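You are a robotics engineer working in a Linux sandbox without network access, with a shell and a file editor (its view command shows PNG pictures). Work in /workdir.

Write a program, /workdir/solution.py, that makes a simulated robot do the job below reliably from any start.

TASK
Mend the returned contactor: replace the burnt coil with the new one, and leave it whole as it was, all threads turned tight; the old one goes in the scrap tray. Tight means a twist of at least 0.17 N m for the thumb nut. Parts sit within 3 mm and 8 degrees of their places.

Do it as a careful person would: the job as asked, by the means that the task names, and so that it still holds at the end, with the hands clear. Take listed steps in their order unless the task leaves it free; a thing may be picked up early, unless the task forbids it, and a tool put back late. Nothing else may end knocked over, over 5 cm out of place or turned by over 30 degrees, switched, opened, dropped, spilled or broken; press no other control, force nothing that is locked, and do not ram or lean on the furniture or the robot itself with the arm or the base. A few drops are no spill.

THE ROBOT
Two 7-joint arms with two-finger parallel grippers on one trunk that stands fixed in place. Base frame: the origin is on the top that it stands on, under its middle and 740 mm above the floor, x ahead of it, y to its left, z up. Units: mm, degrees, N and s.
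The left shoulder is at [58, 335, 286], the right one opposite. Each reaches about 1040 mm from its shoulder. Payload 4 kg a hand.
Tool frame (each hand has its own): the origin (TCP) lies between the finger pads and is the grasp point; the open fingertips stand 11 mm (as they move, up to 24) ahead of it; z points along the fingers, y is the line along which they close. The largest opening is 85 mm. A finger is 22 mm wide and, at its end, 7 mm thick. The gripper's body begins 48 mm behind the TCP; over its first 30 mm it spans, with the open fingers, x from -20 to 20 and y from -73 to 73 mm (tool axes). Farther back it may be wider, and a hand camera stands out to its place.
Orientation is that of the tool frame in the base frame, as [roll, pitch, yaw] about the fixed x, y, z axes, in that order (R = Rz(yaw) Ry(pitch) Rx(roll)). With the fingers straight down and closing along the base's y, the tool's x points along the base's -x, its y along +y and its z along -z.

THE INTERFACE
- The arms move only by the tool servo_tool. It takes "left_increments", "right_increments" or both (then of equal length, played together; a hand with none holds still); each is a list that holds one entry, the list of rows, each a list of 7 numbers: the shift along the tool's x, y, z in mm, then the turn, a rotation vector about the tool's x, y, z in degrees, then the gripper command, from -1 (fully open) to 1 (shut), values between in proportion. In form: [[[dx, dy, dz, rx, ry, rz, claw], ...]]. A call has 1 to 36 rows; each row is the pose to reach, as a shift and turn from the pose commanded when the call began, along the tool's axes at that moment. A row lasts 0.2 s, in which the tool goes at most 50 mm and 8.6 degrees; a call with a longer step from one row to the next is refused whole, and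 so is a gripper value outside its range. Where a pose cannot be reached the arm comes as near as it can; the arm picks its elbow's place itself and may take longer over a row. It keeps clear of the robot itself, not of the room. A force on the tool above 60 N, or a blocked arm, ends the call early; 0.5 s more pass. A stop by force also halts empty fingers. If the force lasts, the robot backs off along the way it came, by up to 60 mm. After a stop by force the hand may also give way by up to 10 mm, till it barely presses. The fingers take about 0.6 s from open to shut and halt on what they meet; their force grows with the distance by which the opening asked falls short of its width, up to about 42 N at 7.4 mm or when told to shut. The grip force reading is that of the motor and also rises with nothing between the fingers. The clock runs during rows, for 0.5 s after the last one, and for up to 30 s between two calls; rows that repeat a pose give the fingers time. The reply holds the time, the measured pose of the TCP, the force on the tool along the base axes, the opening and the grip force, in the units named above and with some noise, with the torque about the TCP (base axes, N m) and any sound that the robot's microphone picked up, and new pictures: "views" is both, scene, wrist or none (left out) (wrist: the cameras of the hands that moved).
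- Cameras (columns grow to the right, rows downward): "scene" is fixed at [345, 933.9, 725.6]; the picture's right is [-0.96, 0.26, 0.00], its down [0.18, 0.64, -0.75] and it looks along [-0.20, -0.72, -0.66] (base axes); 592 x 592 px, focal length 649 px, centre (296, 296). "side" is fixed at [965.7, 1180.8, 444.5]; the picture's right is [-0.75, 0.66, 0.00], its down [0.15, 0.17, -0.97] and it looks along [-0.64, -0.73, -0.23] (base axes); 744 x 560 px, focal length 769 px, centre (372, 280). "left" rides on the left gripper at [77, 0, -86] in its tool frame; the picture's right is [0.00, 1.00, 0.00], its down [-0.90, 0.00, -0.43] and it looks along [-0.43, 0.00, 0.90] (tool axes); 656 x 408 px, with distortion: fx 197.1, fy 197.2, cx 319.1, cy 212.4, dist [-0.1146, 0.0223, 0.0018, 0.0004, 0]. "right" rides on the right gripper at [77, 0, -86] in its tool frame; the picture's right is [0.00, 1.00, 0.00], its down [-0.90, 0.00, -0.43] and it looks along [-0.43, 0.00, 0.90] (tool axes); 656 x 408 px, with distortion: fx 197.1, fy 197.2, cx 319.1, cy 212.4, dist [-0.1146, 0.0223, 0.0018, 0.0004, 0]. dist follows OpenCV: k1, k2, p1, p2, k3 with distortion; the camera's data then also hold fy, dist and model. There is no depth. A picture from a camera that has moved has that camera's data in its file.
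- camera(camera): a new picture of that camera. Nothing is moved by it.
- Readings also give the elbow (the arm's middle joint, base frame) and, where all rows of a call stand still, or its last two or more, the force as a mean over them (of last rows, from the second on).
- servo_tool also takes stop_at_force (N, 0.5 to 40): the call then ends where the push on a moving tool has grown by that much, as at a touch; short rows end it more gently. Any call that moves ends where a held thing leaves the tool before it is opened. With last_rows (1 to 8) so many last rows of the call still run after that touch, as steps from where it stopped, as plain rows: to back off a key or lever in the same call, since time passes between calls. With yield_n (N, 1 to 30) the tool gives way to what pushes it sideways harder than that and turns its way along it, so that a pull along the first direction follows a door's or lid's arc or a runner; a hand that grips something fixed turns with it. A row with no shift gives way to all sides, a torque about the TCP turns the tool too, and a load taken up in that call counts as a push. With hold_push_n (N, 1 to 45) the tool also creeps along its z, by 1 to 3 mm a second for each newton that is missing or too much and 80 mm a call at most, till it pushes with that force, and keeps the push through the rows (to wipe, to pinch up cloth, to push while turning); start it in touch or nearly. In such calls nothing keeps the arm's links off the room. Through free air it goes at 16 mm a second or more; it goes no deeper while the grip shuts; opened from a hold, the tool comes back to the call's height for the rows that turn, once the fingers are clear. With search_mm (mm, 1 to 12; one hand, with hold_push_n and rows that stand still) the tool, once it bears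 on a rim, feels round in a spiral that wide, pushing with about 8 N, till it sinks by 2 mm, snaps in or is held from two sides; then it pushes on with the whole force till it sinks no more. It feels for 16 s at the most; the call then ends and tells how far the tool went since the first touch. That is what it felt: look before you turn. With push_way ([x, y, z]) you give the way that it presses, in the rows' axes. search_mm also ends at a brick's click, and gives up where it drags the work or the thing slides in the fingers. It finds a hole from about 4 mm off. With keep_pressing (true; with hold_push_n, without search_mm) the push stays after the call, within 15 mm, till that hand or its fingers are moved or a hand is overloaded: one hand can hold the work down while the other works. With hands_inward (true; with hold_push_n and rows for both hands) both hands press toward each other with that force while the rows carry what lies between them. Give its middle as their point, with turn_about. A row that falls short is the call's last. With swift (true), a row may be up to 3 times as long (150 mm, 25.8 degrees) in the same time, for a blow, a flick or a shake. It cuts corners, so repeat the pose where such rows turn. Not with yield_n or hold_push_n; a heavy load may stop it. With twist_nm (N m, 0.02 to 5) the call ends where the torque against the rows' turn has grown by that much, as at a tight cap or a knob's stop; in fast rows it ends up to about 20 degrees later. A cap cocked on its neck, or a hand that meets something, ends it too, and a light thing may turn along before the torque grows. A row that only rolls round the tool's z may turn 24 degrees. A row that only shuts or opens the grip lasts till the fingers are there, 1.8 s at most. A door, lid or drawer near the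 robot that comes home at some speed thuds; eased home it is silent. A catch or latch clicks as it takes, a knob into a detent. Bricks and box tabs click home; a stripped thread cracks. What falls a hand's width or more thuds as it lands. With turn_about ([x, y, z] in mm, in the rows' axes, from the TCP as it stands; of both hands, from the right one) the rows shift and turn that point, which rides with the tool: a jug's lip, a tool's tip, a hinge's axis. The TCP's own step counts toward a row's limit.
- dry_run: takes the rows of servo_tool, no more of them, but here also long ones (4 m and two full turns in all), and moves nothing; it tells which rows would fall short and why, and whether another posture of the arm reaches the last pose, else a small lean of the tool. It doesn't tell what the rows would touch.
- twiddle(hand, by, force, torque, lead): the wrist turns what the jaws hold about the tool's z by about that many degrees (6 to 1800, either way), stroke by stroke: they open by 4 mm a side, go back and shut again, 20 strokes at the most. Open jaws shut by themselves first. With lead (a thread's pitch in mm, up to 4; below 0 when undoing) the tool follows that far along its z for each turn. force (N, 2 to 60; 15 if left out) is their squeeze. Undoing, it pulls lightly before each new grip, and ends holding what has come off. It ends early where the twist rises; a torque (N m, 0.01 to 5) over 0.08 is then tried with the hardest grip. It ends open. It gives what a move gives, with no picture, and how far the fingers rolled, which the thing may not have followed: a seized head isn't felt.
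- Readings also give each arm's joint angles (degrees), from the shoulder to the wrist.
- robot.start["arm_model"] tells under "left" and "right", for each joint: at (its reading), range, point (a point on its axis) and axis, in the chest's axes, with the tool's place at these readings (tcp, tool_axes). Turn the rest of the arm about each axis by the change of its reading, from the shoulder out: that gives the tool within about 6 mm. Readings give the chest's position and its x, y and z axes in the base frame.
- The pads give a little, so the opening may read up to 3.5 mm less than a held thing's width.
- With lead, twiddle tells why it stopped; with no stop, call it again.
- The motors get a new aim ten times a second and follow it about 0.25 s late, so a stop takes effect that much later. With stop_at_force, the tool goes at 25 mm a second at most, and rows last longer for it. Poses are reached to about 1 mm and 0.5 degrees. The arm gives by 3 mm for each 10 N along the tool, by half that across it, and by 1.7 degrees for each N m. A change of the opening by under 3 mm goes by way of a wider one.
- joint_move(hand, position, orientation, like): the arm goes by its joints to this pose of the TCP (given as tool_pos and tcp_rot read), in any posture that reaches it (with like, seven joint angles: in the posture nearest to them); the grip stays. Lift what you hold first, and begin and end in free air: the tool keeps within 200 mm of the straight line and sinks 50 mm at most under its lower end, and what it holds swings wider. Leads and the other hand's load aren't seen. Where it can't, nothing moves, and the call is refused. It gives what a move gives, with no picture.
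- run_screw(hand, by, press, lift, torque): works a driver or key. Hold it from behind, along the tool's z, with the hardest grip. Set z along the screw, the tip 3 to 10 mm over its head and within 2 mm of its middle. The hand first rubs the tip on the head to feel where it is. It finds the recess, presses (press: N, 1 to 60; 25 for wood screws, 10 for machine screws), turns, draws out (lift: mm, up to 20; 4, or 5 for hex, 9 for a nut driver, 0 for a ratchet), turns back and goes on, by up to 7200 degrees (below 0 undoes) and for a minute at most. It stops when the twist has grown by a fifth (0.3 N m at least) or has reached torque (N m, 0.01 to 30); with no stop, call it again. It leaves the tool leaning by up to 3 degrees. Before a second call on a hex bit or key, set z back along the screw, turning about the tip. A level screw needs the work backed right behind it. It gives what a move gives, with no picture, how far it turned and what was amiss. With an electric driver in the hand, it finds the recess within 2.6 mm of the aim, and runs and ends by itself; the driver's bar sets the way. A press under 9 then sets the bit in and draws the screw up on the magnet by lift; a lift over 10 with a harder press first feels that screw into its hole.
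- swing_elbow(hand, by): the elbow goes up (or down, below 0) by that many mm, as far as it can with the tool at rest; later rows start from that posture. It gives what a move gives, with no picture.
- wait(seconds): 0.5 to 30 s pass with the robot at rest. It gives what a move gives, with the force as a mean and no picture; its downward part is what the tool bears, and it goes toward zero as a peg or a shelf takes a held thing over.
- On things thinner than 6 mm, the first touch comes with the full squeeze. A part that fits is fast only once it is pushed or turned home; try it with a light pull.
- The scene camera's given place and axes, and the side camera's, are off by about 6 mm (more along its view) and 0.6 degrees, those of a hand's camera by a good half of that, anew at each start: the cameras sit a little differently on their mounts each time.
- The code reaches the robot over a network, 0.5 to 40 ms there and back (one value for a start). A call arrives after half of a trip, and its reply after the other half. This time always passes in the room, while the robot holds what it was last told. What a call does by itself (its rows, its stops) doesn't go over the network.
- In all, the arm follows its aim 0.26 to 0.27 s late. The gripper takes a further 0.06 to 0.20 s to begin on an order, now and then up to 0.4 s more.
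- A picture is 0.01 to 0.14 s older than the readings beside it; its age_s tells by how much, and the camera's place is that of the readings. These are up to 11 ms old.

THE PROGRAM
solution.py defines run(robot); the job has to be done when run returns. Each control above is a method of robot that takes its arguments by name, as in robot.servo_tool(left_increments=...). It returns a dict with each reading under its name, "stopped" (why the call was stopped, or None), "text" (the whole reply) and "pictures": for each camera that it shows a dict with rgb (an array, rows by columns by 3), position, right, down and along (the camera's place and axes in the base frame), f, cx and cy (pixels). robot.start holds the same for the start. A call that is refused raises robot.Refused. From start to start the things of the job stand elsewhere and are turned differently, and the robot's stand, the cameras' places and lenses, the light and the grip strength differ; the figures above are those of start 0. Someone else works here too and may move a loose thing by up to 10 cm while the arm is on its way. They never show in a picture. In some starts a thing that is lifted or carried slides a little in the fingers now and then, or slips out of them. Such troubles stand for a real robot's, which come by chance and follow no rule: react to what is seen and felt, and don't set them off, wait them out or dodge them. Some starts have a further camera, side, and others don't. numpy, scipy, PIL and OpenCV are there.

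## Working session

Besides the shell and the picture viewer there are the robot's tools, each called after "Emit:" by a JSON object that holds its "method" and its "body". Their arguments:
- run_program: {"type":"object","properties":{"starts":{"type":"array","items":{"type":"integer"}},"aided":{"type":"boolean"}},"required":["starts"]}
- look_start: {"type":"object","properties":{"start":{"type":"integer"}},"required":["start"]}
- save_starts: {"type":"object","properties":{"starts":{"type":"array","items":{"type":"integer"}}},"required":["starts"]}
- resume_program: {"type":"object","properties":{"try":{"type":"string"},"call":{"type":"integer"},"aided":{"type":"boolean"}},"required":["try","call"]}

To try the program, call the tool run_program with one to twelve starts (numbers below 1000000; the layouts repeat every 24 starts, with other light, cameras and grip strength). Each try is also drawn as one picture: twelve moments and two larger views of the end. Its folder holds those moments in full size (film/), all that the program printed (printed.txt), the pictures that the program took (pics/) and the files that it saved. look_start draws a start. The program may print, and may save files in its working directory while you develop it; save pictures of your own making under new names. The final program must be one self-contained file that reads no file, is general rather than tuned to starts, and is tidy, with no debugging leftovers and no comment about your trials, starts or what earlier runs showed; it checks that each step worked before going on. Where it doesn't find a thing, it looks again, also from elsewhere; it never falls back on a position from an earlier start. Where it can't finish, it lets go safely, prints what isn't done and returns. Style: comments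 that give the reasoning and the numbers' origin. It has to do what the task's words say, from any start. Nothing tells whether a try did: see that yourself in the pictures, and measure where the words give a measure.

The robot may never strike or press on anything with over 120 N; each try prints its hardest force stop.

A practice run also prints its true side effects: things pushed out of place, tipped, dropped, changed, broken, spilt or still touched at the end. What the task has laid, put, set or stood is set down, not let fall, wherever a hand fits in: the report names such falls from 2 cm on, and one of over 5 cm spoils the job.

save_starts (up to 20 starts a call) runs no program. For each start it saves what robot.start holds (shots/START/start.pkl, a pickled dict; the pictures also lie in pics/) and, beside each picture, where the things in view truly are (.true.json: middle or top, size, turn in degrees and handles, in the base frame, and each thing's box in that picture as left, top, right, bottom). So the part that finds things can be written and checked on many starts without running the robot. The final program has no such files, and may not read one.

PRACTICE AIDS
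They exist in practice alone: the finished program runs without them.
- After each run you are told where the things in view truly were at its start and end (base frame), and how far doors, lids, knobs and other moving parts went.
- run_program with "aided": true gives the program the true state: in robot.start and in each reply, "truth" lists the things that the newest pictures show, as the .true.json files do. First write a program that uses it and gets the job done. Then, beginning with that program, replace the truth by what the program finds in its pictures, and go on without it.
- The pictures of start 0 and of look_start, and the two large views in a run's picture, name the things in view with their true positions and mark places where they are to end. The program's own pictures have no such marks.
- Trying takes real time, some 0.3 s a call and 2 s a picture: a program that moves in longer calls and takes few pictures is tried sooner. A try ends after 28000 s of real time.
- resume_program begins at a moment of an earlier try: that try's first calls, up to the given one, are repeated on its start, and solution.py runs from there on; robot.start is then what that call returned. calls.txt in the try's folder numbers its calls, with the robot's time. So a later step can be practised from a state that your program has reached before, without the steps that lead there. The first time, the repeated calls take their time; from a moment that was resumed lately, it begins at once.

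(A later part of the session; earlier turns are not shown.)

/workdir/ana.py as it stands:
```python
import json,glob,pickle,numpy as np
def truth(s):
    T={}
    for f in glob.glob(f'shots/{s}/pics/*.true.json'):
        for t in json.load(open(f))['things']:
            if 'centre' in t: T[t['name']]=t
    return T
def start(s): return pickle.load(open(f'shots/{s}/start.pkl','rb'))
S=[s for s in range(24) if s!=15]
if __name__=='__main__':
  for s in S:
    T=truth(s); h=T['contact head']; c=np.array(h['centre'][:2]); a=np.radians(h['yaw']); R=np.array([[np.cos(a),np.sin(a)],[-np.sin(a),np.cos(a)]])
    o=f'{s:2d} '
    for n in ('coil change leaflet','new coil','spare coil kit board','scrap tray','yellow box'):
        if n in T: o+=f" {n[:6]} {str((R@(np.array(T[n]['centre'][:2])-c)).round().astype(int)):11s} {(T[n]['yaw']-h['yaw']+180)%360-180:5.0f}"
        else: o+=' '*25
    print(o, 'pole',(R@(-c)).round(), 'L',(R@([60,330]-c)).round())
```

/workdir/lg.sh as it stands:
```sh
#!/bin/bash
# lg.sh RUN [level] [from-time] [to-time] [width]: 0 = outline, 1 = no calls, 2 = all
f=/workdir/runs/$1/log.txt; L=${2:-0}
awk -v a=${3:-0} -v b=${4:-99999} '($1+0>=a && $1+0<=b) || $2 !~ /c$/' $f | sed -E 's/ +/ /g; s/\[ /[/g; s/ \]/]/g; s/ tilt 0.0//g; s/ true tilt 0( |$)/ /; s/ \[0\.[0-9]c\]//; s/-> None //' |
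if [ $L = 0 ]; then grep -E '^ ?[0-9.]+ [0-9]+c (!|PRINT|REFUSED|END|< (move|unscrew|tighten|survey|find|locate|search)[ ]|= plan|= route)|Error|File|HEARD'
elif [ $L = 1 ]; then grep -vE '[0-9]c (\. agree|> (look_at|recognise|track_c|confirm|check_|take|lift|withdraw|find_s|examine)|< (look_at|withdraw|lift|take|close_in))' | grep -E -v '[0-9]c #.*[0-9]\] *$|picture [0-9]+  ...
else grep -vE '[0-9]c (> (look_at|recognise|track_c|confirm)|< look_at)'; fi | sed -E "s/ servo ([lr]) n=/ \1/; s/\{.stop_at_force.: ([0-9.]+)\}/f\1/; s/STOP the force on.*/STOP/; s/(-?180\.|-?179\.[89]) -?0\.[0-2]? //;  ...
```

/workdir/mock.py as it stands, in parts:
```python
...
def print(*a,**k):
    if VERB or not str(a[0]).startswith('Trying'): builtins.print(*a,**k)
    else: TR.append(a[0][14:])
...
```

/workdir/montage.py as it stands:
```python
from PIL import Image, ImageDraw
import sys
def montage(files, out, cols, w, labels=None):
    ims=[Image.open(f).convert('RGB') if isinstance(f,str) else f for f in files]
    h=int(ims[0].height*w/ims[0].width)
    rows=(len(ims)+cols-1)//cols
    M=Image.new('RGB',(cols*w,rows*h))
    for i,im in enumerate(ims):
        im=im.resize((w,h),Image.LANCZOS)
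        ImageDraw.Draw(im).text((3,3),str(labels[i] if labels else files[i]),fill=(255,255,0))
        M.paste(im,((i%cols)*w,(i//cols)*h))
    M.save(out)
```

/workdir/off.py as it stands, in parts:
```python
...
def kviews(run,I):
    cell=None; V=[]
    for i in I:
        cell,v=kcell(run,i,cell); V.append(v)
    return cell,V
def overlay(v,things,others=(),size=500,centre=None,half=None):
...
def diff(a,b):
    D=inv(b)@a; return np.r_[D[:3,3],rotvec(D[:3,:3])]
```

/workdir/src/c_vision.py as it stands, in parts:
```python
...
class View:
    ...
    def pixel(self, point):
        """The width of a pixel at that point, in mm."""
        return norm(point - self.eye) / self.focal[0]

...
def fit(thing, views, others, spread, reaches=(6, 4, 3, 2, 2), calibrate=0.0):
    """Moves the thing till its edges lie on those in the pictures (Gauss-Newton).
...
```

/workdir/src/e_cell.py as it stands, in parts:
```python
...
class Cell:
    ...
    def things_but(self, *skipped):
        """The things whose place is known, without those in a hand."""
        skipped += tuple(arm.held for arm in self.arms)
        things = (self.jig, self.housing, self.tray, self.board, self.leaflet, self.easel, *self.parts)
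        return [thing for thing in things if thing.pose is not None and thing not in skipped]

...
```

```bash
cd /workdir && ./lg.sh 043_start842 2 670 828 200 | grep -vE 'track_cont|agree cont' | cut -c1-190 | head -130
```

```text
 670.1 45c #280 l21 [0.5 0. 44.7 0.1 -0.1 90.] -> [61.3 -174.4 116.] [120.1] F [-0.4 0.2 -0.4] T 0.0 w 85.1 0.0 q [-36 90 57 126] el113 
 670.1 45c #281 picture 68 left
 670.1 45c . agree new coil e=0.43 c=0.21 q=0.53 at [60. -173.9 40.4] yaw 0.1 tilt 173.6
 670.1 45c . agree new coil e=0.42 c=0.20 q=0.52 at [61.4 -176.9 9.7] yaw -179.8 tilt 6.2
 670.1 45c . agree new coil e=0.42 c=0.09 q=0.46 at [64.9 -171.2 33.3] yaw -89.9 tilt 174.5
 670.1 45c . agree new coil e=0.42 c=0.23 q=0.54 at [60.1 -174.1 40.5] yaw 179.7 tilt 176.5
 670.1 45c . agree new coil e=0.41 c=0.12 q=0.47 at [77.8 -169.9 10.8] yaw 90.8 tilt 19.5
 670.1 45c . agree new coil e=0.42 c=0.18 q=0.51 at [61.3 -175.7 9.] yaw -0.3 tilt 4.2
 670.1 45c . agree new coil e=0.66 c=0.28 q=0.80 at [60. -173.9 58.6] yaw -89.4 tilt 167.8
 670.1 46c . agree new coil e=0.60 c=0.33 q=0.77 at [66.1 -170.8 28.1] yaw 90.9 tilt 12.6
 670.1 46c . agree new coil e=0.60 c=0.33 q=0.77 at [66.1 -170.8 28.2] yaw 90.9 tilt 12.5
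 670.1 46c . agree new coil e=0.60 c=0.33 q=0.77 at [66.1 -170.8 28.3] yaw 90.9 tilt 12.6
 670.1 46c . agree new coil e=0.67 c=0.28 q=0.81 at [60. -174. 58.8] yaw -89.8 tilt 168.4
 670.1 46c . agree new coil e=0.63 c=0.26 q=0.76 at [65.5 -170.4 27.9] yaw -88.7 tilt 11.9
 670.1 46c . agree new coil e=0.61 c=0.33 q=0.77 at [66.2 -171.6 28.2] yaw 90.4 tilt 12.2
 670.1 46c . agree new coil e=0.64 c=0.28 q=0.78 at [60.1 -173.9 58.5] yaw 91.0 tilt 168.3
 670.1 46c . agree e=0.67 c=0.28 q=0.81 at [60. -174. 58.8] yaw -89.8 tilt 168.4
 670.1 46c . agree e=0.63 c=0.26 q=0.76 at [65.5 -170.4 27.9] yaw -88.7 tilt 11.9
 670.1 46c . agree e=0.61 c=0.33 q=0.77 at [66.2 -171.6 28.2] yaw 90.4 tilt 12.2
 670.1 46c . agree e=0.64 c=0.28 q=0.78 at [60.1 -173.9 58.5] yaw 91.0 tilt 168.3
 670.1 46c < recognise -> [[66.2 -171.6 28.2] yaw 90.4 tilt 12.2, 0.83] [1.6c]
 670.1 46c < examine -> True new coil: c=[64.6 -172.8 43.6] yaw 90.4 tilt 12.2 | err [0.4 1.2 -0.4] dyaw 0.4 true tilt 8 [2.1c]
 670.1 46c < locate new coil: c=[64.6 -172.8 43.6] yaw 90.4 tilt 12.2 | err [0.4 1.2 -0.4] dyaw 0.4 true tilt 8 [2.1c]
 670.1 46c = plan(new coil, seat, None) -> Step(Grasp(left at [0. -1.5 33.] y=[0. 1. 0.] z=[-0.1 0. -1.] w=45.0 o=67) -> [60. -174.1 25.] yaw 90.5 last=True) new coil: c=[64.6 -172.8 43.6] y
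 670.1 46c > close_in(new coil, Grasp(left at [0. -1.5 33.] y=[0. 1. 0.] z=[-0.1 0. -1.] w=45.0 o=67))
 673.2 46c #282 l2 [0. 0. 0.] -> [61.3 -174.3 115.8] [120.1] F [0.8 -0.1 -0.1] T 0.0 w 67.3 0.1 q [-36 90 57 126] el113 
 674.5 46c #283 swing l n=0 {'by': 300} -> [61.2 -174.3 115.9] [120.2] F [0.3 0.1 0.] T -0.01 w 67.3 0.1 q [-21 90 53 137] el64 SHORT 
 676.6 47c #284 r7 [-13.2 -100.1 -0.3 0.1 0. -14.8] -> [159.6 -697.9 378.9] [179.7 0. -75.2] F [-0.4 0.1 0.9] T -0.01 w 85.3 0.0 q [-7 83 88 -2] el14 
 683.8 47c #285 l33 [8.4 -8.7 -3.6 7.1 -13.9 -148.4] -> [49.9 -172.1 119.4] [-168.8 -2.4 -91.3] F [0. 0.4 1.] T 0.02 w 67.3 0.0 q [22 94 49 -1] el58 
 683.8 47c #286 picture 69 left
 683.8 47c . agree new coil e=0.64 c=0.38 q=0.83 at [66.2 -171.8 28.2] yaw 89.3 tilt 12.2
 683.8 47c < confirm -> 0.23 new coil: c=[64.6 -173. 43.6] yaw 89.3 tilt 12.2 | err [0.4 0.9 -0.4] dyaw -0.7 true tilt 8
 684.8 47c #287 l1 [-0.1 0. -0. -0.1 0.2 1.1] -> [50.1 -172.2 119.6] [-168.8 -2.5 -92.3] F [0.4 -0.8 -0.6] T -0.04 w 67.3 0.1 q [22 94 49 0] el56 
 687.7 47c #288 l12 [-0.3 0.2 60. 0. -0. -0.1] f5 -> [60.8 -173. 59.5] [-168.8 -2.4 -92.3] F [0.1 -0.7 0.8] T -0.01 w 67.3 0.2 q [18 97 40 -2] el45 
 687.7 47c #289 picture 70 left
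 687.7 47c . agree new coil e=0.49 c=0.25 q=0.62 at [66.2 -171.7 28.2] yaw 90.1 tilt 12.2
 687.7 47c < confirm -> 0.09 new coil: c=[64.6 -172.9 43.6] yaw 90.1 tilt 12.2 | err [0.4 1. -0.4] dyaw 0.1 true tilt 8
 688.5 47c #290 l1 [0.4 -0.2 -0.3 0.1 -0.2 -0.9] f5 -> [61.4 -173.8 61.] [-168.9 -2.4 -91.3] F [-0.2 -0.2 0.3] T 0.01 w 67.3 0.1 q [18 96 40 -3] el51 
 688.5 47c < close_in new coil: c=[64.6 -172.9 43.6] yaw 90.1 tilt 12.2 | err [0.4 1. -0.4] dyaw 0.1 true tilt 8
 688.5 47c > take(new coil, Grasp(left at [0. -1.5 33.] y=[0. 1. 0.] z=[-0.1 0. -1.] w=45.0 o=67))
 689.9 47c #291 l2 [0. 0. 0.] -> [60.7 -173.5 60.6] [-168.9 -2.4 -91.3] F [0.1 -0.4 -0.3] T 0.03 w 45.7 37.9 q [18 96 40 -3] el51 
 689.9 47c < take new coil: c=[64.6 -172.9 43.6] yaw 90.1 tilt 12.2 | err [0.4 1. -0.4] dyaw 1.1 true tilt 8
 689.9 47c > lift(left)
 692.0 47c #292 l8 [1. -4.5 -22.5] -> [61.9 -175.3 82.9] [-168.9 -2.5 -91.3] F [0.1 -0.5 -0.7] T -0.01 w 45.7 37.7 q [18 95 44 -3] el48 
 694.4 47c #293 l9 [3.3 -16.2 -83.] -> [60.6 -174.5 167.5] [-168.9 -2.5 -91.3] F [0.7 0.3 -1.2] T 0.01 w 45.7 37.6 q [18 90 56 -3] el42 
 694.4 47c #294 picture 71 left
 694.4 47c > check_hold(left, view71)
 694.4 47c . agree new coil e=0.41 c=0.30 q=0.56 at [65.8 -172.6 133.3] yaw 89.7 tilt 11.4
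 694.4 47c . agree new coil e=0.41 c=0.30 q=0.56 at [65.8 -172.6 133.2] yaw 89.7 tilt 11.4
 694.4 47c < check_hold -> True new coil: c=[64.4 -173.7 148.8] yaw 89.7 tilt 11.4 | err [0.2 1.2 -2.3] dyaw 0.7 true tilt 8 hold [-3.5 1.5 34.4] [0.4 0.5 -0.2]
 694.4 47c < lift -> None
 694.4 47c > insert(new coil, Step(Grasp(left at [0. -1.5 33.] y=[0. 1. 0.] z=[-0.1 0. -1.] w=45.0 o=67) -> [60. -174.1 25.] yaw 90.5 last=True))
 696.0 47c #295 l4 [-50.3 1.5 -0.4 -10.7 3.9 -2.4] -> [59.9 -124.3 165.6] [-179.2 -6.5 -89.5] F [0.2 -0.4 -0.5] T 0.02 w 45.7 37.2 q [13 105 45 6] el24 
 696.0 47c #296 picture 72 left
 697.5 47c #297 l4 [49.4 0. 5.] -> [60.4 -172.3 166.6] [-179.4 -6.7 -89.5] F [-0.2 0.4 -1.3] T 0.0 w 45.7 38.0 q [14 95 49 7] el28 
 697.5 47c #298 picture 73 left
 697.5 47c > check_hold(left, view73)
 697.5 47c . agree new coil e=0.46 c=0.33 q=0.63 at [59.6 -173.1 131.3] yaw 90.4 tilt 0.5
 697.5 47c . agree new coil e=0.46 c=0.33 q=0.63 at [59.6 -173. 131.1] yaw 90.4 tilt 0.5
 697.5 47c < check_hold -> True new coil: c=[61.1 -172.9 146.8] yaw 90.4 tilt 0.5 | err [0.1 2.1 -3.2] dyaw -0.6 true tilt 5 hold [-3.4 1.2 35.2] [0.4 0.8 -0.2]
 698.6 48c #299 l1 [-0.2 0.7 -0.7 0.1 -0.3 0.] -> [60.1 -173.7 167.4] [-179.5 -6. -89.5] F [-0.1 0.3 0.1] T 0.01 w 45.7 37.8 q [14 94 51 7] el29 
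 702.6 48c #300 l17 [-9.1 0.5 83.5 -0. 0.1 -0.1] f5 -> [60.6 -172.9 82.9] [-179.5 -6. -89.5] F [0.3 0.3 -0.8] T 0.04 w 45.7 37.7 q [11 100 38 8] el28 
 702.6 48c #301 picture 74 left
 702.6 48c > check_hold(left, view74)
 702.6 48c . agree new coil e=0.54 c=0.30 q=0.70 at [59.7 -173.1 48.4] yaw 90.2 tilt 0.1
 702.6 48c . agree new coil e=0.55 c=0.30 q=0.70 at [59.7 -173.1 48.4] yaw 90.2 tilt 0.1
 702.6 48c < check_hold -> True new coil: c=[61.2 -173.1 63.8] yaw 90.2 tilt 0.1 | err [0.2 1.9 -3.2] dyaw -0.8 true tilt 4 hold [-3.4 1.2 34.4] [0.6 0.9 -0.3]
 703.8 48c #302 l1 [0.4 0.2 0.7 0.2 -0.1 -0.4] -> [60.1 -173.5 83.1] [-179.1 -6.3 -89.] F [-0.3 0.1 -0.9] T 0.01 w 45.7 37.9 q [12 100 37 8] el29 
 705.1 48c #303 l22 [-2.7 0.2 26. -0.1 -0.1 0.] f3 -> [60.2 -173.5 82.2] [-179.1 -6.3 -89.] F [0.6 -0.4 0.4] T -0.02 w 45.7 37.7 q [12 100 37 8] el30 STOP stopped in row 4 (left hand): the f
 711.6 48c #304 l30 [0. 0. 0.] {'hold_push_n': 3} -> [60.4 -173. 82.2] [-179.2 -6.2 -89.] F [-0.1 -0.3 1.1] T 0.0 w 45.7 37.9 q [11 100 37 8] el27 
 712.8 48c #305 l22 [-2.1 0.4 25.6 -0.2 -0.1 0.] f3 -> [60.4 -173. 82.2] [-179.2 -6.2 -89.] F [0.5 0.6 0.6] T -0.04 w 45.7 37.2 q [11 100 37 8] el27 STOP stopped in row 3 (left hand): the fo
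 719.3 48c #306 l30 [0. 0. 0.] {'hold_push_n': 3} -> [61. -173.4 82.] [-179.1 -6.3 -89.2] F [-0.4 0.2 0.6] T 0.0 w 45.7 37.6 q [11 100 37 7] el25 
 720.4 48c #307 l22 [-2.5 1. 25.3 -0.3 -0.2 -0.2] f3 -> [61.1 -173.5 82.] [-179.1 -6.3 -89.2] F [0.5 -0.4 0.1] T 0.03 w 45.7 37.5 q [11 100 37 7] el25 STOP stopped in row 3 (left hand): the 
 726.9 48c #308 l30 [0. 0. 0.] {'hold_push_n': 3} -> [60.8 -174.1 81.8] [-179. -6. -88.8] F [0.1 0.1 3.6] T -0.03 w 45.7 37.5 q [11 100 38 6] el25 
 728.1 48c #309 l22 [-3.1 0.8 25.1 -0.4 0.1 0.2] f3 -> [60.8 -174.2 81.9] [-179.1 -6. -88.9] F [0.9 -0.1 0.4] T 0.01 w 45.7 37.1 q [11 100 38 7] el27 STOP stopped in row 3 (left hand): the f
 734.6 48c #310 l30 [0. 0. 0.] {'hold_push_n': 3} -> [61.2 -174. 81.8] [-179.3 -6. -88.8] F [1.3 1.2 2.5] T 0.03 w 45.7 37.9 q [10 100 38 6] el25 
 735.8 48c #311 l22 [-3. 1.1 25.1 -0.1 0.1 0.2] f3 -> [61.2 -174.1 81.9] [-179.4 -6. -88.9] F [-0.3 -1.5 1.3] T 0.04 w 45.7 38.0 q [10 100 38 7] el26 STOP stopped in row 3 (left hand): the f
 739.9 48c #312 l17 [8.8 -0.9 -84.2] -> [60.3 -173.8 166.9] [-179.4 -6.1 -88.9] F [-0.3 -0.1 -1.] T 0.01 w 45.7 37.5 q [11 94 50 4] el23 
 739.9 48c ! insert Mishap the new coil does not go in
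 739.9 48c ! move Mishap the new coil does not go in
 739.9 48c PRINT Trying again: the new coil does not go in.
 739.9 48c > withdraw()
 742.0 48c #313 wait l n=0 {'seconds': 1.5} -> [60.2 -173.8 166.9] [-179.4 -6.1 -88.9] F [0.3 -0.1 -0.8] T 0.0 w 45.7 37.6 q [11 94 50 4] el23 
 742.0 48c < withdraw -> None
 742.0 48c > move(new coil, seat)
 742.0 48c = plan(new coil, aside, Grasp(left at [0.2 -0.8 34.5] y=[-0. 1. -0.] z=[-0.1 -0. -1.] w=45.0 o=67)) -> Step(Grasp(left at [0.2 -0.8 34.5] y=[-0. 1. -0.] z=[-0.1 -0. -1.] w=45.0 o=
 742.0 48c > set_down(new coil, Step(Grasp(left at [0.2 -0.8 34.5] y=[-0. 1. -0.] z=[-0.1 -0. -1.] w=45.0 o=67) -> [216.1 -256.9 0.2] yaw 120.3 tilt 0.6 last=True), False)
 745.9 48c #314 l14 [76.6 -154.3 87.4 2.5 -0.2 -29.4] -> [217.6 -256.7 88.9] [179.9 -6.2 -59.6] F [-0.1 0.4 -1.4] T -0.04 w 45.7 37.7 q [17 76 52 -6] el46 
 745.9 48c #315 picture 75 left
 745.9 48c > check_hold(left, view75)
 745.9 48c . agree new coil e=0.46 c=0.32 q=0.62 at [216.7 -257.8 53.9] yaw 119.8 tilt 1.1
 745.9 49c . agree new coil e=0.46 c=0.31 q=0.62 at [216.7 -257.8 53.8] yaw 119.8 tilt 1.1
 745.9 49c < check_hold -> True new coil: c=[218.1 -256.8 69.4] yaw 119.8 tilt 1.1 | err [-0.9 2.2 -3.6] dyaw -1.2 true tilt 5 hold [-3.3 1.3 34.8] [0.9 1.3 -0.6]
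 746.7 49c #316 l1 [0. 0.1 0. 0.3 -0.4 -0.2] -> [216.7 -255.9 88.5] [-179.7 -5.6 -59.2] F [0. 0.7 -0.2] T 0.02 w 45.7 38.0 q [18 75 53 -6] el47 
 749.3 49c #317 l10 [-4.8 0.2 48.9] f4 -> [217.5 -256.4 40.6] [-179.8 -5.6 -59.2] F [0.1 0.7 0.2] T -0.01 w 45.7 37.5 q [16 77 47 -6] el44 
 752.0 49c #318 l36 [-3.6 0.2 34.9] f3 -> [216.8 -256.9 33.6] [-179.7 -5.6 -59.2] F [-0.1 -0.1 0.3] T 0.0 w 45.7 37.7 q [17 77 47 -5] el49 STOP stopped in row 11 (left hand): the force on th
 753.4 49c #319 l2 [0. 0. 0.] -> [216.8 -256.8 33.6] [-179.7 -5.6 -59.2] F [0.3 0.5 -0.7] T 0.0 w 67.0 0.1 q [17 77 47 -5] el49 
 755.0 49c #320 l5 [0. 0. -60.] -> [214.4 -250.4 93.] [-179.7 -5.8 -59.2] F [0.1 0.1 0.] T 0.05 w 67.0 0.1 q [18 77 52 -6] el45 
 755.0 49c #321 picture 76 left
 755.0 49c . agree new coil e=0.58 c=0.35 q=0.76 at [216.4 -258.5 0.] yaw 120.7
 755.0 49c < confirm -> 1.00 new coil: c=[217.7 -257.7 15.5] yaw 120.7 | err [-0.3 0.3 -0.5] dyaw -0.3
 755.0 49c < set_down new coil: c=[217.7 -257.7 15.5] yaw 120.7 | err [-0.3 0.3 -0.5] dyaw -0.3
 755.0 49c = plan(new coil, seat, None) -> Step(Grasp(left at [0. -1.5 33.] y=[0. 1. 0.] z=[-0.1 0. -1.] w=45.0 o=67) -> [59.6 -173.9 25.] yaw 90.7 last=True) new coil: c=[217.7 -257.7 15.5]
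 755.0 49c > close_in(new coil, Grasp(left at [0. -1.5 33.] y=[0. 1. 0.] z=[-0.1 0. -1.] w=45.0 o=67))
 755.0 49c #322 picture 77 left
 755.0 49c . agree new coil e=0.59 c=0.34 q=0.76 at [216.5 -258.5 0.] yaw 121.0
 755.0 49c < confirm -> 0.09 new coil: c=[217.8 -257.8 15.5] yaw 121.0 | err [-0.2 0.2 -0.5] dyaw -0.0
 756.1 49c #323 l1 [-0. -0.2 0.6 -0.3 1.3 -0.2] -> [214. -250. 92.] [-180. -7.1 -59.1] F [0.1 -0.1 -0.8] T 0.03 w 67.0 0.0 q [18 79 50 -6] el46 
 759.1 49c #324 l12 [0.4 0.2 59.9] f5 -> [217.7 -256.9 32.9] [-180. -7.1 -59.1] F [1.1 0.4 0.2] T -0.04 w 67.0 0.0 q [16 79 44 -5] el45 
 759.1 49c #325 picture 78 left
 759.1 49c . agree new coil e=0.48 c=0.29 q=0.62 at [216.7 -259. 0.] yaw 121.5
 759.1 49c < confirm -> 0.47 new coil: c=[218. -258.2 15.5] yaw 121.5 | err [-0. -0.2 -0.5] dyaw 0.5
 759.9 49c #326 l1 [0.7 0.1 0. 0.1 -0. -0.5] f5 -> [218. -257.6 32.8] [-180. -7.1 -58.6] F [0.1 -0.3 -0.3] T -0.02 w 67.0 0.0 q [16 79 44 -6] el45 
 759.9 49c < close_in new coil: c=[218. -258.2 15.5] yaw 121.5 | err [-0. -0.2 -0.5] dyaw 0.5
 759.9 49c > take(new coil, Grasp(left at [0. -1.5 33.] y=[0. 1. 0.] z=[-0.1 0. -1.] w=45.0 o=67))
 761.2 49c #327 l2 [0. 0. 0.] -> [217.9 -257.6 32.7] [179.9 -7.1 -58.6] F [0.5 0.2 -0.5] T 0.0 w 44.9 38.1 q [16 79 44 -6] el46 
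 761.2 49c < take new coil: c=[218. -258.2 15.5] yaw 121.5 | err [-0. -0.2 -0.5] dyaw 0.5
 761.2 49c > lift(left)
 763.0 49c #328 l6 [6.7 -0. -54.6] -> [217.6 -258.9 87.8] [-180. -7.1 -58.6] F [-0.1 0.1 -2.5] T 0.02 w 44.9 37.3 q [19 76 51 -6] el49 
 763.0 49c #329 picture 79 left
 763.0 49c > check_hold(left, view79)
 763.0 49c . agree new coil e=0.51 c=0.38 q=0.70 at [216.5 -259.8 54.5] yaw 121.4 tilt 0.1
 763.0 49c . agree new coil e=0.51 c=0.38 q=0.70 at [216.5 -259.8 54.4] yaw 121.4 tilt 0.1
 763.0 49c < check_hold -> True new coil: c=[217.8 -259. 69.9] yaw 121.4 tilt 0.1 | err [-0.2 -0. -0.1] dyaw 0.4 hold [-3.9 1.4 33.1] [0.1 -0.2 -0.]
 763.0 49c < lift -> None
 763.0 49c > insert(new coil, Step(Grasp(left at [0. -1.5 33.] y=[0. 1. 0.] z=[-0.1 0. -1.] w=45.0 o=67) -> [59.6 -173.9 25.] yaw 90.7 last=True))
 767.0 49c #330 l16 [-185.9 64.5 -99.7 -3.7 0.1 30.5] -> [59.1 -125.1 164.9] [-179.8 -7.2 -89.4] F [-0.2 -0.7 -0.6] T 0.0 w 44.9 37.7 q [10 105 44 4] el16 
 767.0 49c #331 picture 80 left
 768.6 49c #332 l4 [49.4 0. 5.] -> [61.1 -173.5 165.1] [-179.7 -7.2 -89.4] F [1.1 -0.4 -0.9] T -0.03 w 44.9 37.3 q [9 96 48 5] el16 
 768.6 49c #333 picture 81 left
```

```bash
cd /workdir && cat > t39.py <<'EOF'
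from off import *
run='043_start842'
cell,V=kviews(run,[61,62,63,64])
c=cell.new_coil; O=cell.things_but(c); seat=c.pose
ims=[overlay(v,[c],O,size=400,half=45/v.pixel(c.centre)) for v in V]
fit(c,[V[0]],O,(2,2,2,3,3,3),(6,4,3,2,2)); print(diff(c.pose,seat))
ims+=[overlay(v,[c],O,size=400,half=45/v.pixel(c.centre)) for v in V]
montage(ims,'/workdir/pics/m.png',4,400,[str(i) for i in range(8)])
EOF
python3 t39.py; grep -c . /dev/null; for f in runs/0[34]*_start*/log.txt; do n=${f:5:3}; [ $((10#$n)) -ge 36 ] && grep -A6 '> check_seat' $f | grep '> locate' | sed -E "s/.*> locate/$n ${f:14:3} /"; done | sort | uniq -c
```

```text
[  6.7  -0.1  -0.4   0.2 -10.9  -0.7]
0sed: -e expression #1, char 22: unknown option to 's'
sed: -e expression #1, char 22: unknown option to 's'
sed: -e expression #1, char 22: unknown option to 's'
sed: -e expression #1, char 22: unknown option to 's'
sed: -e expression #1, char 22: unknown option to 's'
sed: -e expression #1, char 22: unknown option to 's'
sed: -e expression #1, char 22: unknown option to 's'
sed: -e expression #1, char 22: unknown option to 's'
sed: -e expression #1, char 22: unknown option to 's'
sed: -e expression #1, char 22: unknown option to 's'
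sed: -e expression #1, char 22: unknown option to 's'
sed: -e expression #1, char 22: unknown option to 's'
sed: -e expression #1, char 22: unknown option to 's'
sed: -e expression #1, char 22: unknown option to 's'
sed: -e expression #1, char 22: unknown option to 's'
sed: -e expression #1, char 22: unknown option to 's'
sed: -e expression #1, char 22: unknown option to 's'
sed: -e expression #1, char 22: unknown option to 's'
```

View /workdir/pics/m.png

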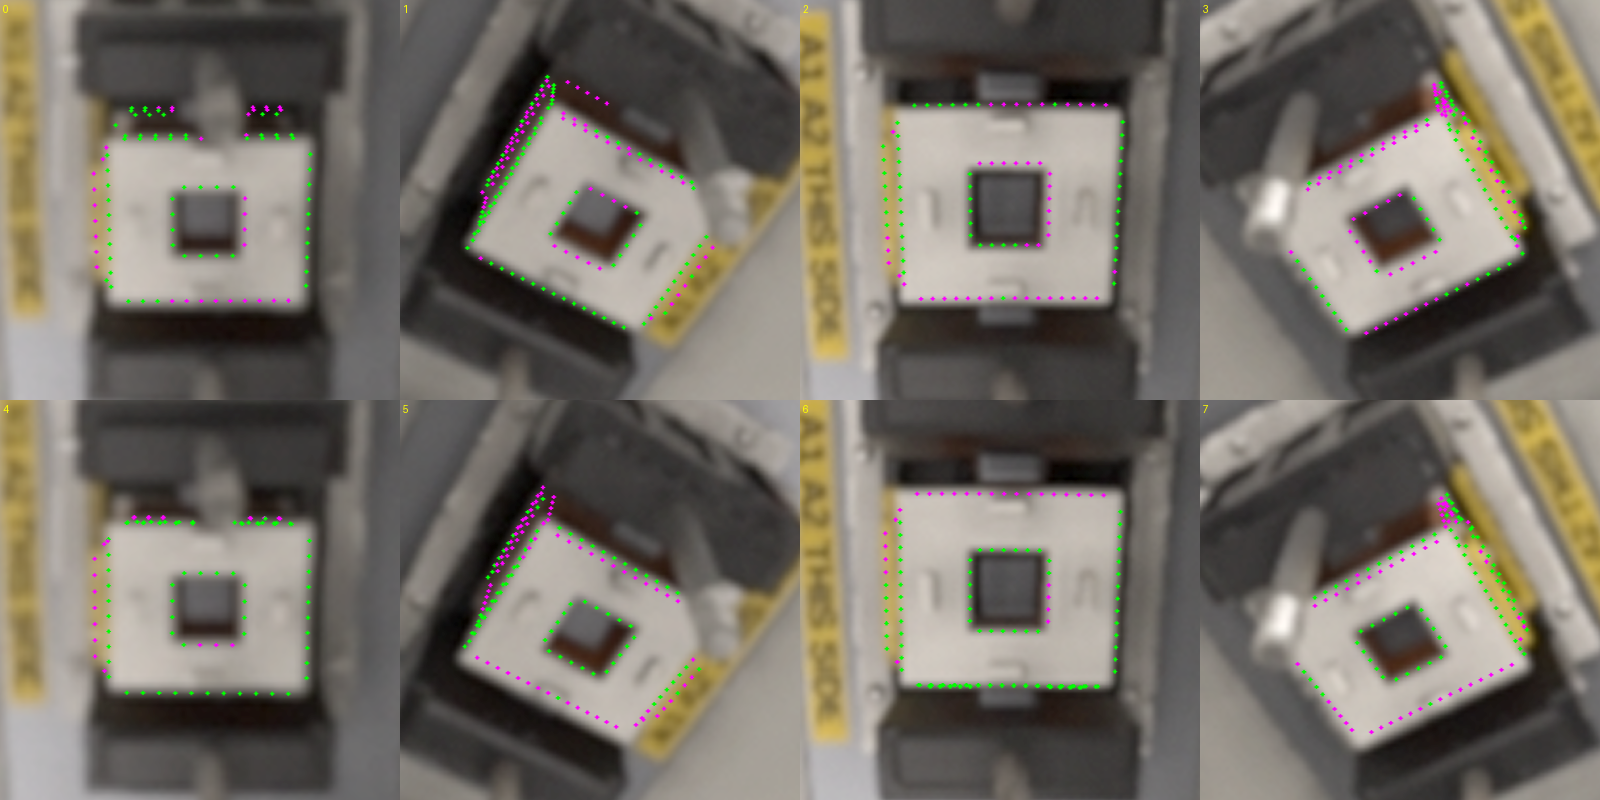

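```bash
cd /workdir && ls && wc -l src/*.py && grep -n "def " src/e_cell.py src/f_job.py
```

```text
__pycache__
ana.py
build.py
devlib.py
dry.pkl
e1.py
e2.py
e3.py
e4.py
e5.py
e6.py
e7.py
e8.py
ed.py
explore_full.py
gmap.py
lg.sh
m1.txt
m2.txt
many.sh
mk_21.txt
mk_22.txt
mk_23.txt
mk_24.txt
mm.py
mock.py
mock_old.py
montage.py
off.py
pics
runs
shots
solution.py
solution_ok037.py
src
src_bak1
src_bak10
src_bak11
src_bak12
src_bak2
src_bak3
src_bak4
src_bak5
src_bak6
src_bak7
src_bak8
src_bak9
start0
sv.py
t1.py
t10.py
t11.py
t12.py
t13.py
t14.py
t15.py
t16.py
t17.py
t18.py
t19.py
t2.py
t20.py
t21.py
t22.py
t23.py
t24.py
t25.py
t26.py
t27.py
t28.py
t29.py
t3.py
t30.py
t31.py
t32.py
t33.py
t34.py
t35.py
t36.py
t37.py
t38.py
t39.py
t4.py
t5.py
t6.py
t7.py
t8.py
t9.py
t_overlay.py
vt.py
    99 src/a_head.py
   193 src/b_models.py
   304 src/c_vision.py
   491 src/d_arm.py
   505 src/e_cell.py
   764 src/f_job.py
    18 src/x_drop.py
    21 src/x_dry.py
    30 src/x_play.py
    40 src/x_resume.py
    34 src/x_tight.py
    14 src/x_tight2.py
    18 src/x_tight3.py
   217 src/z_dev.py
  2748 total
src/e_cell.py:12:def resting_attitudes(shape):
src/e_cell.py:26:    def __init__(self, name, shape, telltales, symmetry=360):
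src/e_cell.py:32:    def settled(self, R):
src/e_cell.py:37:    def headings(self, attitudes, step=15):
src/e_cell.py:50:    def __init__(self, name, shape, telltales, symmetry, seat, entry, grip, pinches):
src/e_cell.py:59:    def alike(self, R, other):
src/e_cell.py:63:    def fallen(self, pose):
src/e_cell.py:68:    def standard(self, R):
src/e_cell.py:72:    def distinct(self, attitudes):
src/e_cell.py:80:def make_coil(name, shape, telltales):
src/e_cell.py:85:def make_nut(side):
src/e_cell.py:91:    def __init__(self, robot):
src/e_cell.py:111:    def call(self, control, **arguments):
src/e_cell.py:116:    def things_but(self, *skipped):
src/e_cell.py:122:    def fixtures(self):
src/e_cell.py:125:    def bounds(self):
src/e_cell.py:128:    def contactor(self):
src/e_cell.py:131:    def assembly(self, *base):
src/e_cell.py:138:    def place_housing(self, pose):
src/e_cell.py:143:    def room_view(self, picture):
src/e_cell.py:149:    def make_way(self, arm, goal):
src/e_cell.py:158:        def room(links):
src/e_cell.py:162:        def cost(links, turn):
src/e_cell.py:166:        def at_work(links):
src/e_cell.py:187:    def untangle(self):
src/e_cell.py:195:    def viewpoints(self, arm, point, height, count):
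src/e_cell.py:219:    def look_at(self, point, height, count, arms=None):
src/e_cell.py:233:    def quality(self, thing, views, others=None):
src/e_cell.py:237:    def bare(self, points):
src/e_cell.py:247:    def supports(self, item, centre, radius):
src/e_cell.py:256:    def seats(self, part):
src/e_cell.py:260:    def overlap(self, thing, others):
src/e_cell.py:266:    def recognise(self, item, views, centre, radius, others):
src/e_cell.py:272:        def refined(pose, spread=FREE if loose else LEVEL):
src/e_cell.py:277:        def best_of(attitudes, heights, count):
src/e_cell.py:311:    def examine(self, item, point, others):
src/e_cell.py:326:    def candidates(self, item, views, others, centre, radius, wanted=lambda place: True):
src/e_cell.py:338:    def search(self, item, others=None):
src/e_cell.py:345:        def fresh(point):
src/e_cell.py:366:    def from_edge(self, points):
src/e_cell.py:370:    def on_bench(self, point):
src/e_cell.py:377:    def on_jig(self, part, margin=0):
src/e_cell.py:380:    def out_of_the_way(self, part):
src/e_cell.py:385:    def locate(self, part):
src/e_cell.py:397:    def neighbours(self, part):
src/e_cell.py:402:    def confirm(self, item, views, enough=FAINT):
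src/e_cell.py:412:    def track_contactor(self, views):
src/e_cell.py:432:    def survey(self):
src/e_cell.py:481:    def find_surroundings(self):
src/f_job.py:18:def width_across(shape, axis):
src/f_job.py:22:def resting(part, R, place=(0, 0, 0)):
src/f_job.py:28:def fitting_holds(part):
src/f_job.py:36:def holds(part, up):
src/f_job.py:59:def releases(part, grasp):
src/f_job.py:80:    def __init__(self, cell):
src/f_job.py:84:    def spots(self, part):
src/f_job.py:111:    def stops(self, part, grasp, spots, ahead):
src/f_job.py:122:    def goals(self, part, grasp, where, spots):
src/f_job.py:136:    def obstacles(self, part, in_housing):
src/f_job.py:140:    def grasps(self, part, pose, tried):
src/f_job.py:170:    def steps(self, part, pose, grasp, goals, costs, in_housing=False):
src/f_job.py:195:    def plan(self, part, where, held=None):
src/f_job.py:199:        def ahead(R):
src/f_job.py:203:        def offer(steps, grasp, last, spent, first):
src/f_job.py:207:        def expand(pose, grasps, spent, first):
src/f_job.py:230:    def ways_out(self, part):
src/f_job.py:241:    def nudge(self, part):
src/f_job.py:288:    def __init__(self, robot):
src/f_job.py:294:    def persist(self, action, *arguments, tries=20):
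src/f_job.py:313:    def withdraw(self):
src/f_job.py:330:    def measure(self, part, arm):
src/f_job.py:339:    def close_in(self, part, grasp):
src/f_job.py:361:    def take(self, part, grasp):
src/f_job.py:373:    def pick(self, part, grasp):
src/f_job.py:378:    def lift(self, arm):
src/f_job.py:395:    def check_hold(self, arm, view):
src/f_job.py:403:        def refined(slide, turn, spread):
src/f_job.py:417:    def release(self, arm):
src/f_job.py:422:    def set_down(self, part, step, in_tray):
src/f_job.py:449:    def insert(self, part, step):
src/f_job.py:454:        def tool_at(rise):
src/f_job.py:493:    def feel_in(arm, width):
src/f_job.py:499:    def check_seat(self, part, arm):
src/f_job.py:518:    def nudge(self, part):
src/f_job.py:535:    def make_room(self, part):
src/f_job.py:546:    def next_step(self, part, where, holder=None):
src/f_job.py:562:    def move(self, part, where):
src/f_job.py:592:    def find(self, item):
src/f_job.py:600:    def nut_grasp(self, nut):
src/f_job.py:617:    def start_turning(self, nut, way):
src/f_job.py:627:    def stroke(self, nut, arm, angle, stride=24, **options):
src/f_job.py:643:    def unscrew(self, nut):
src/f_job.py:667:    def tighten(self, nut):
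src/f_job.py:703:    def draw_up(self, arm, start, angle, rest, wanted):
src/f_job.py:716:    def roll_to(arm, tool):
src/f_job.py:724:    def tasks(self):
src/f_job.py:736:    def let_go(self):
src/f_job.py:754:def run(robot):
```

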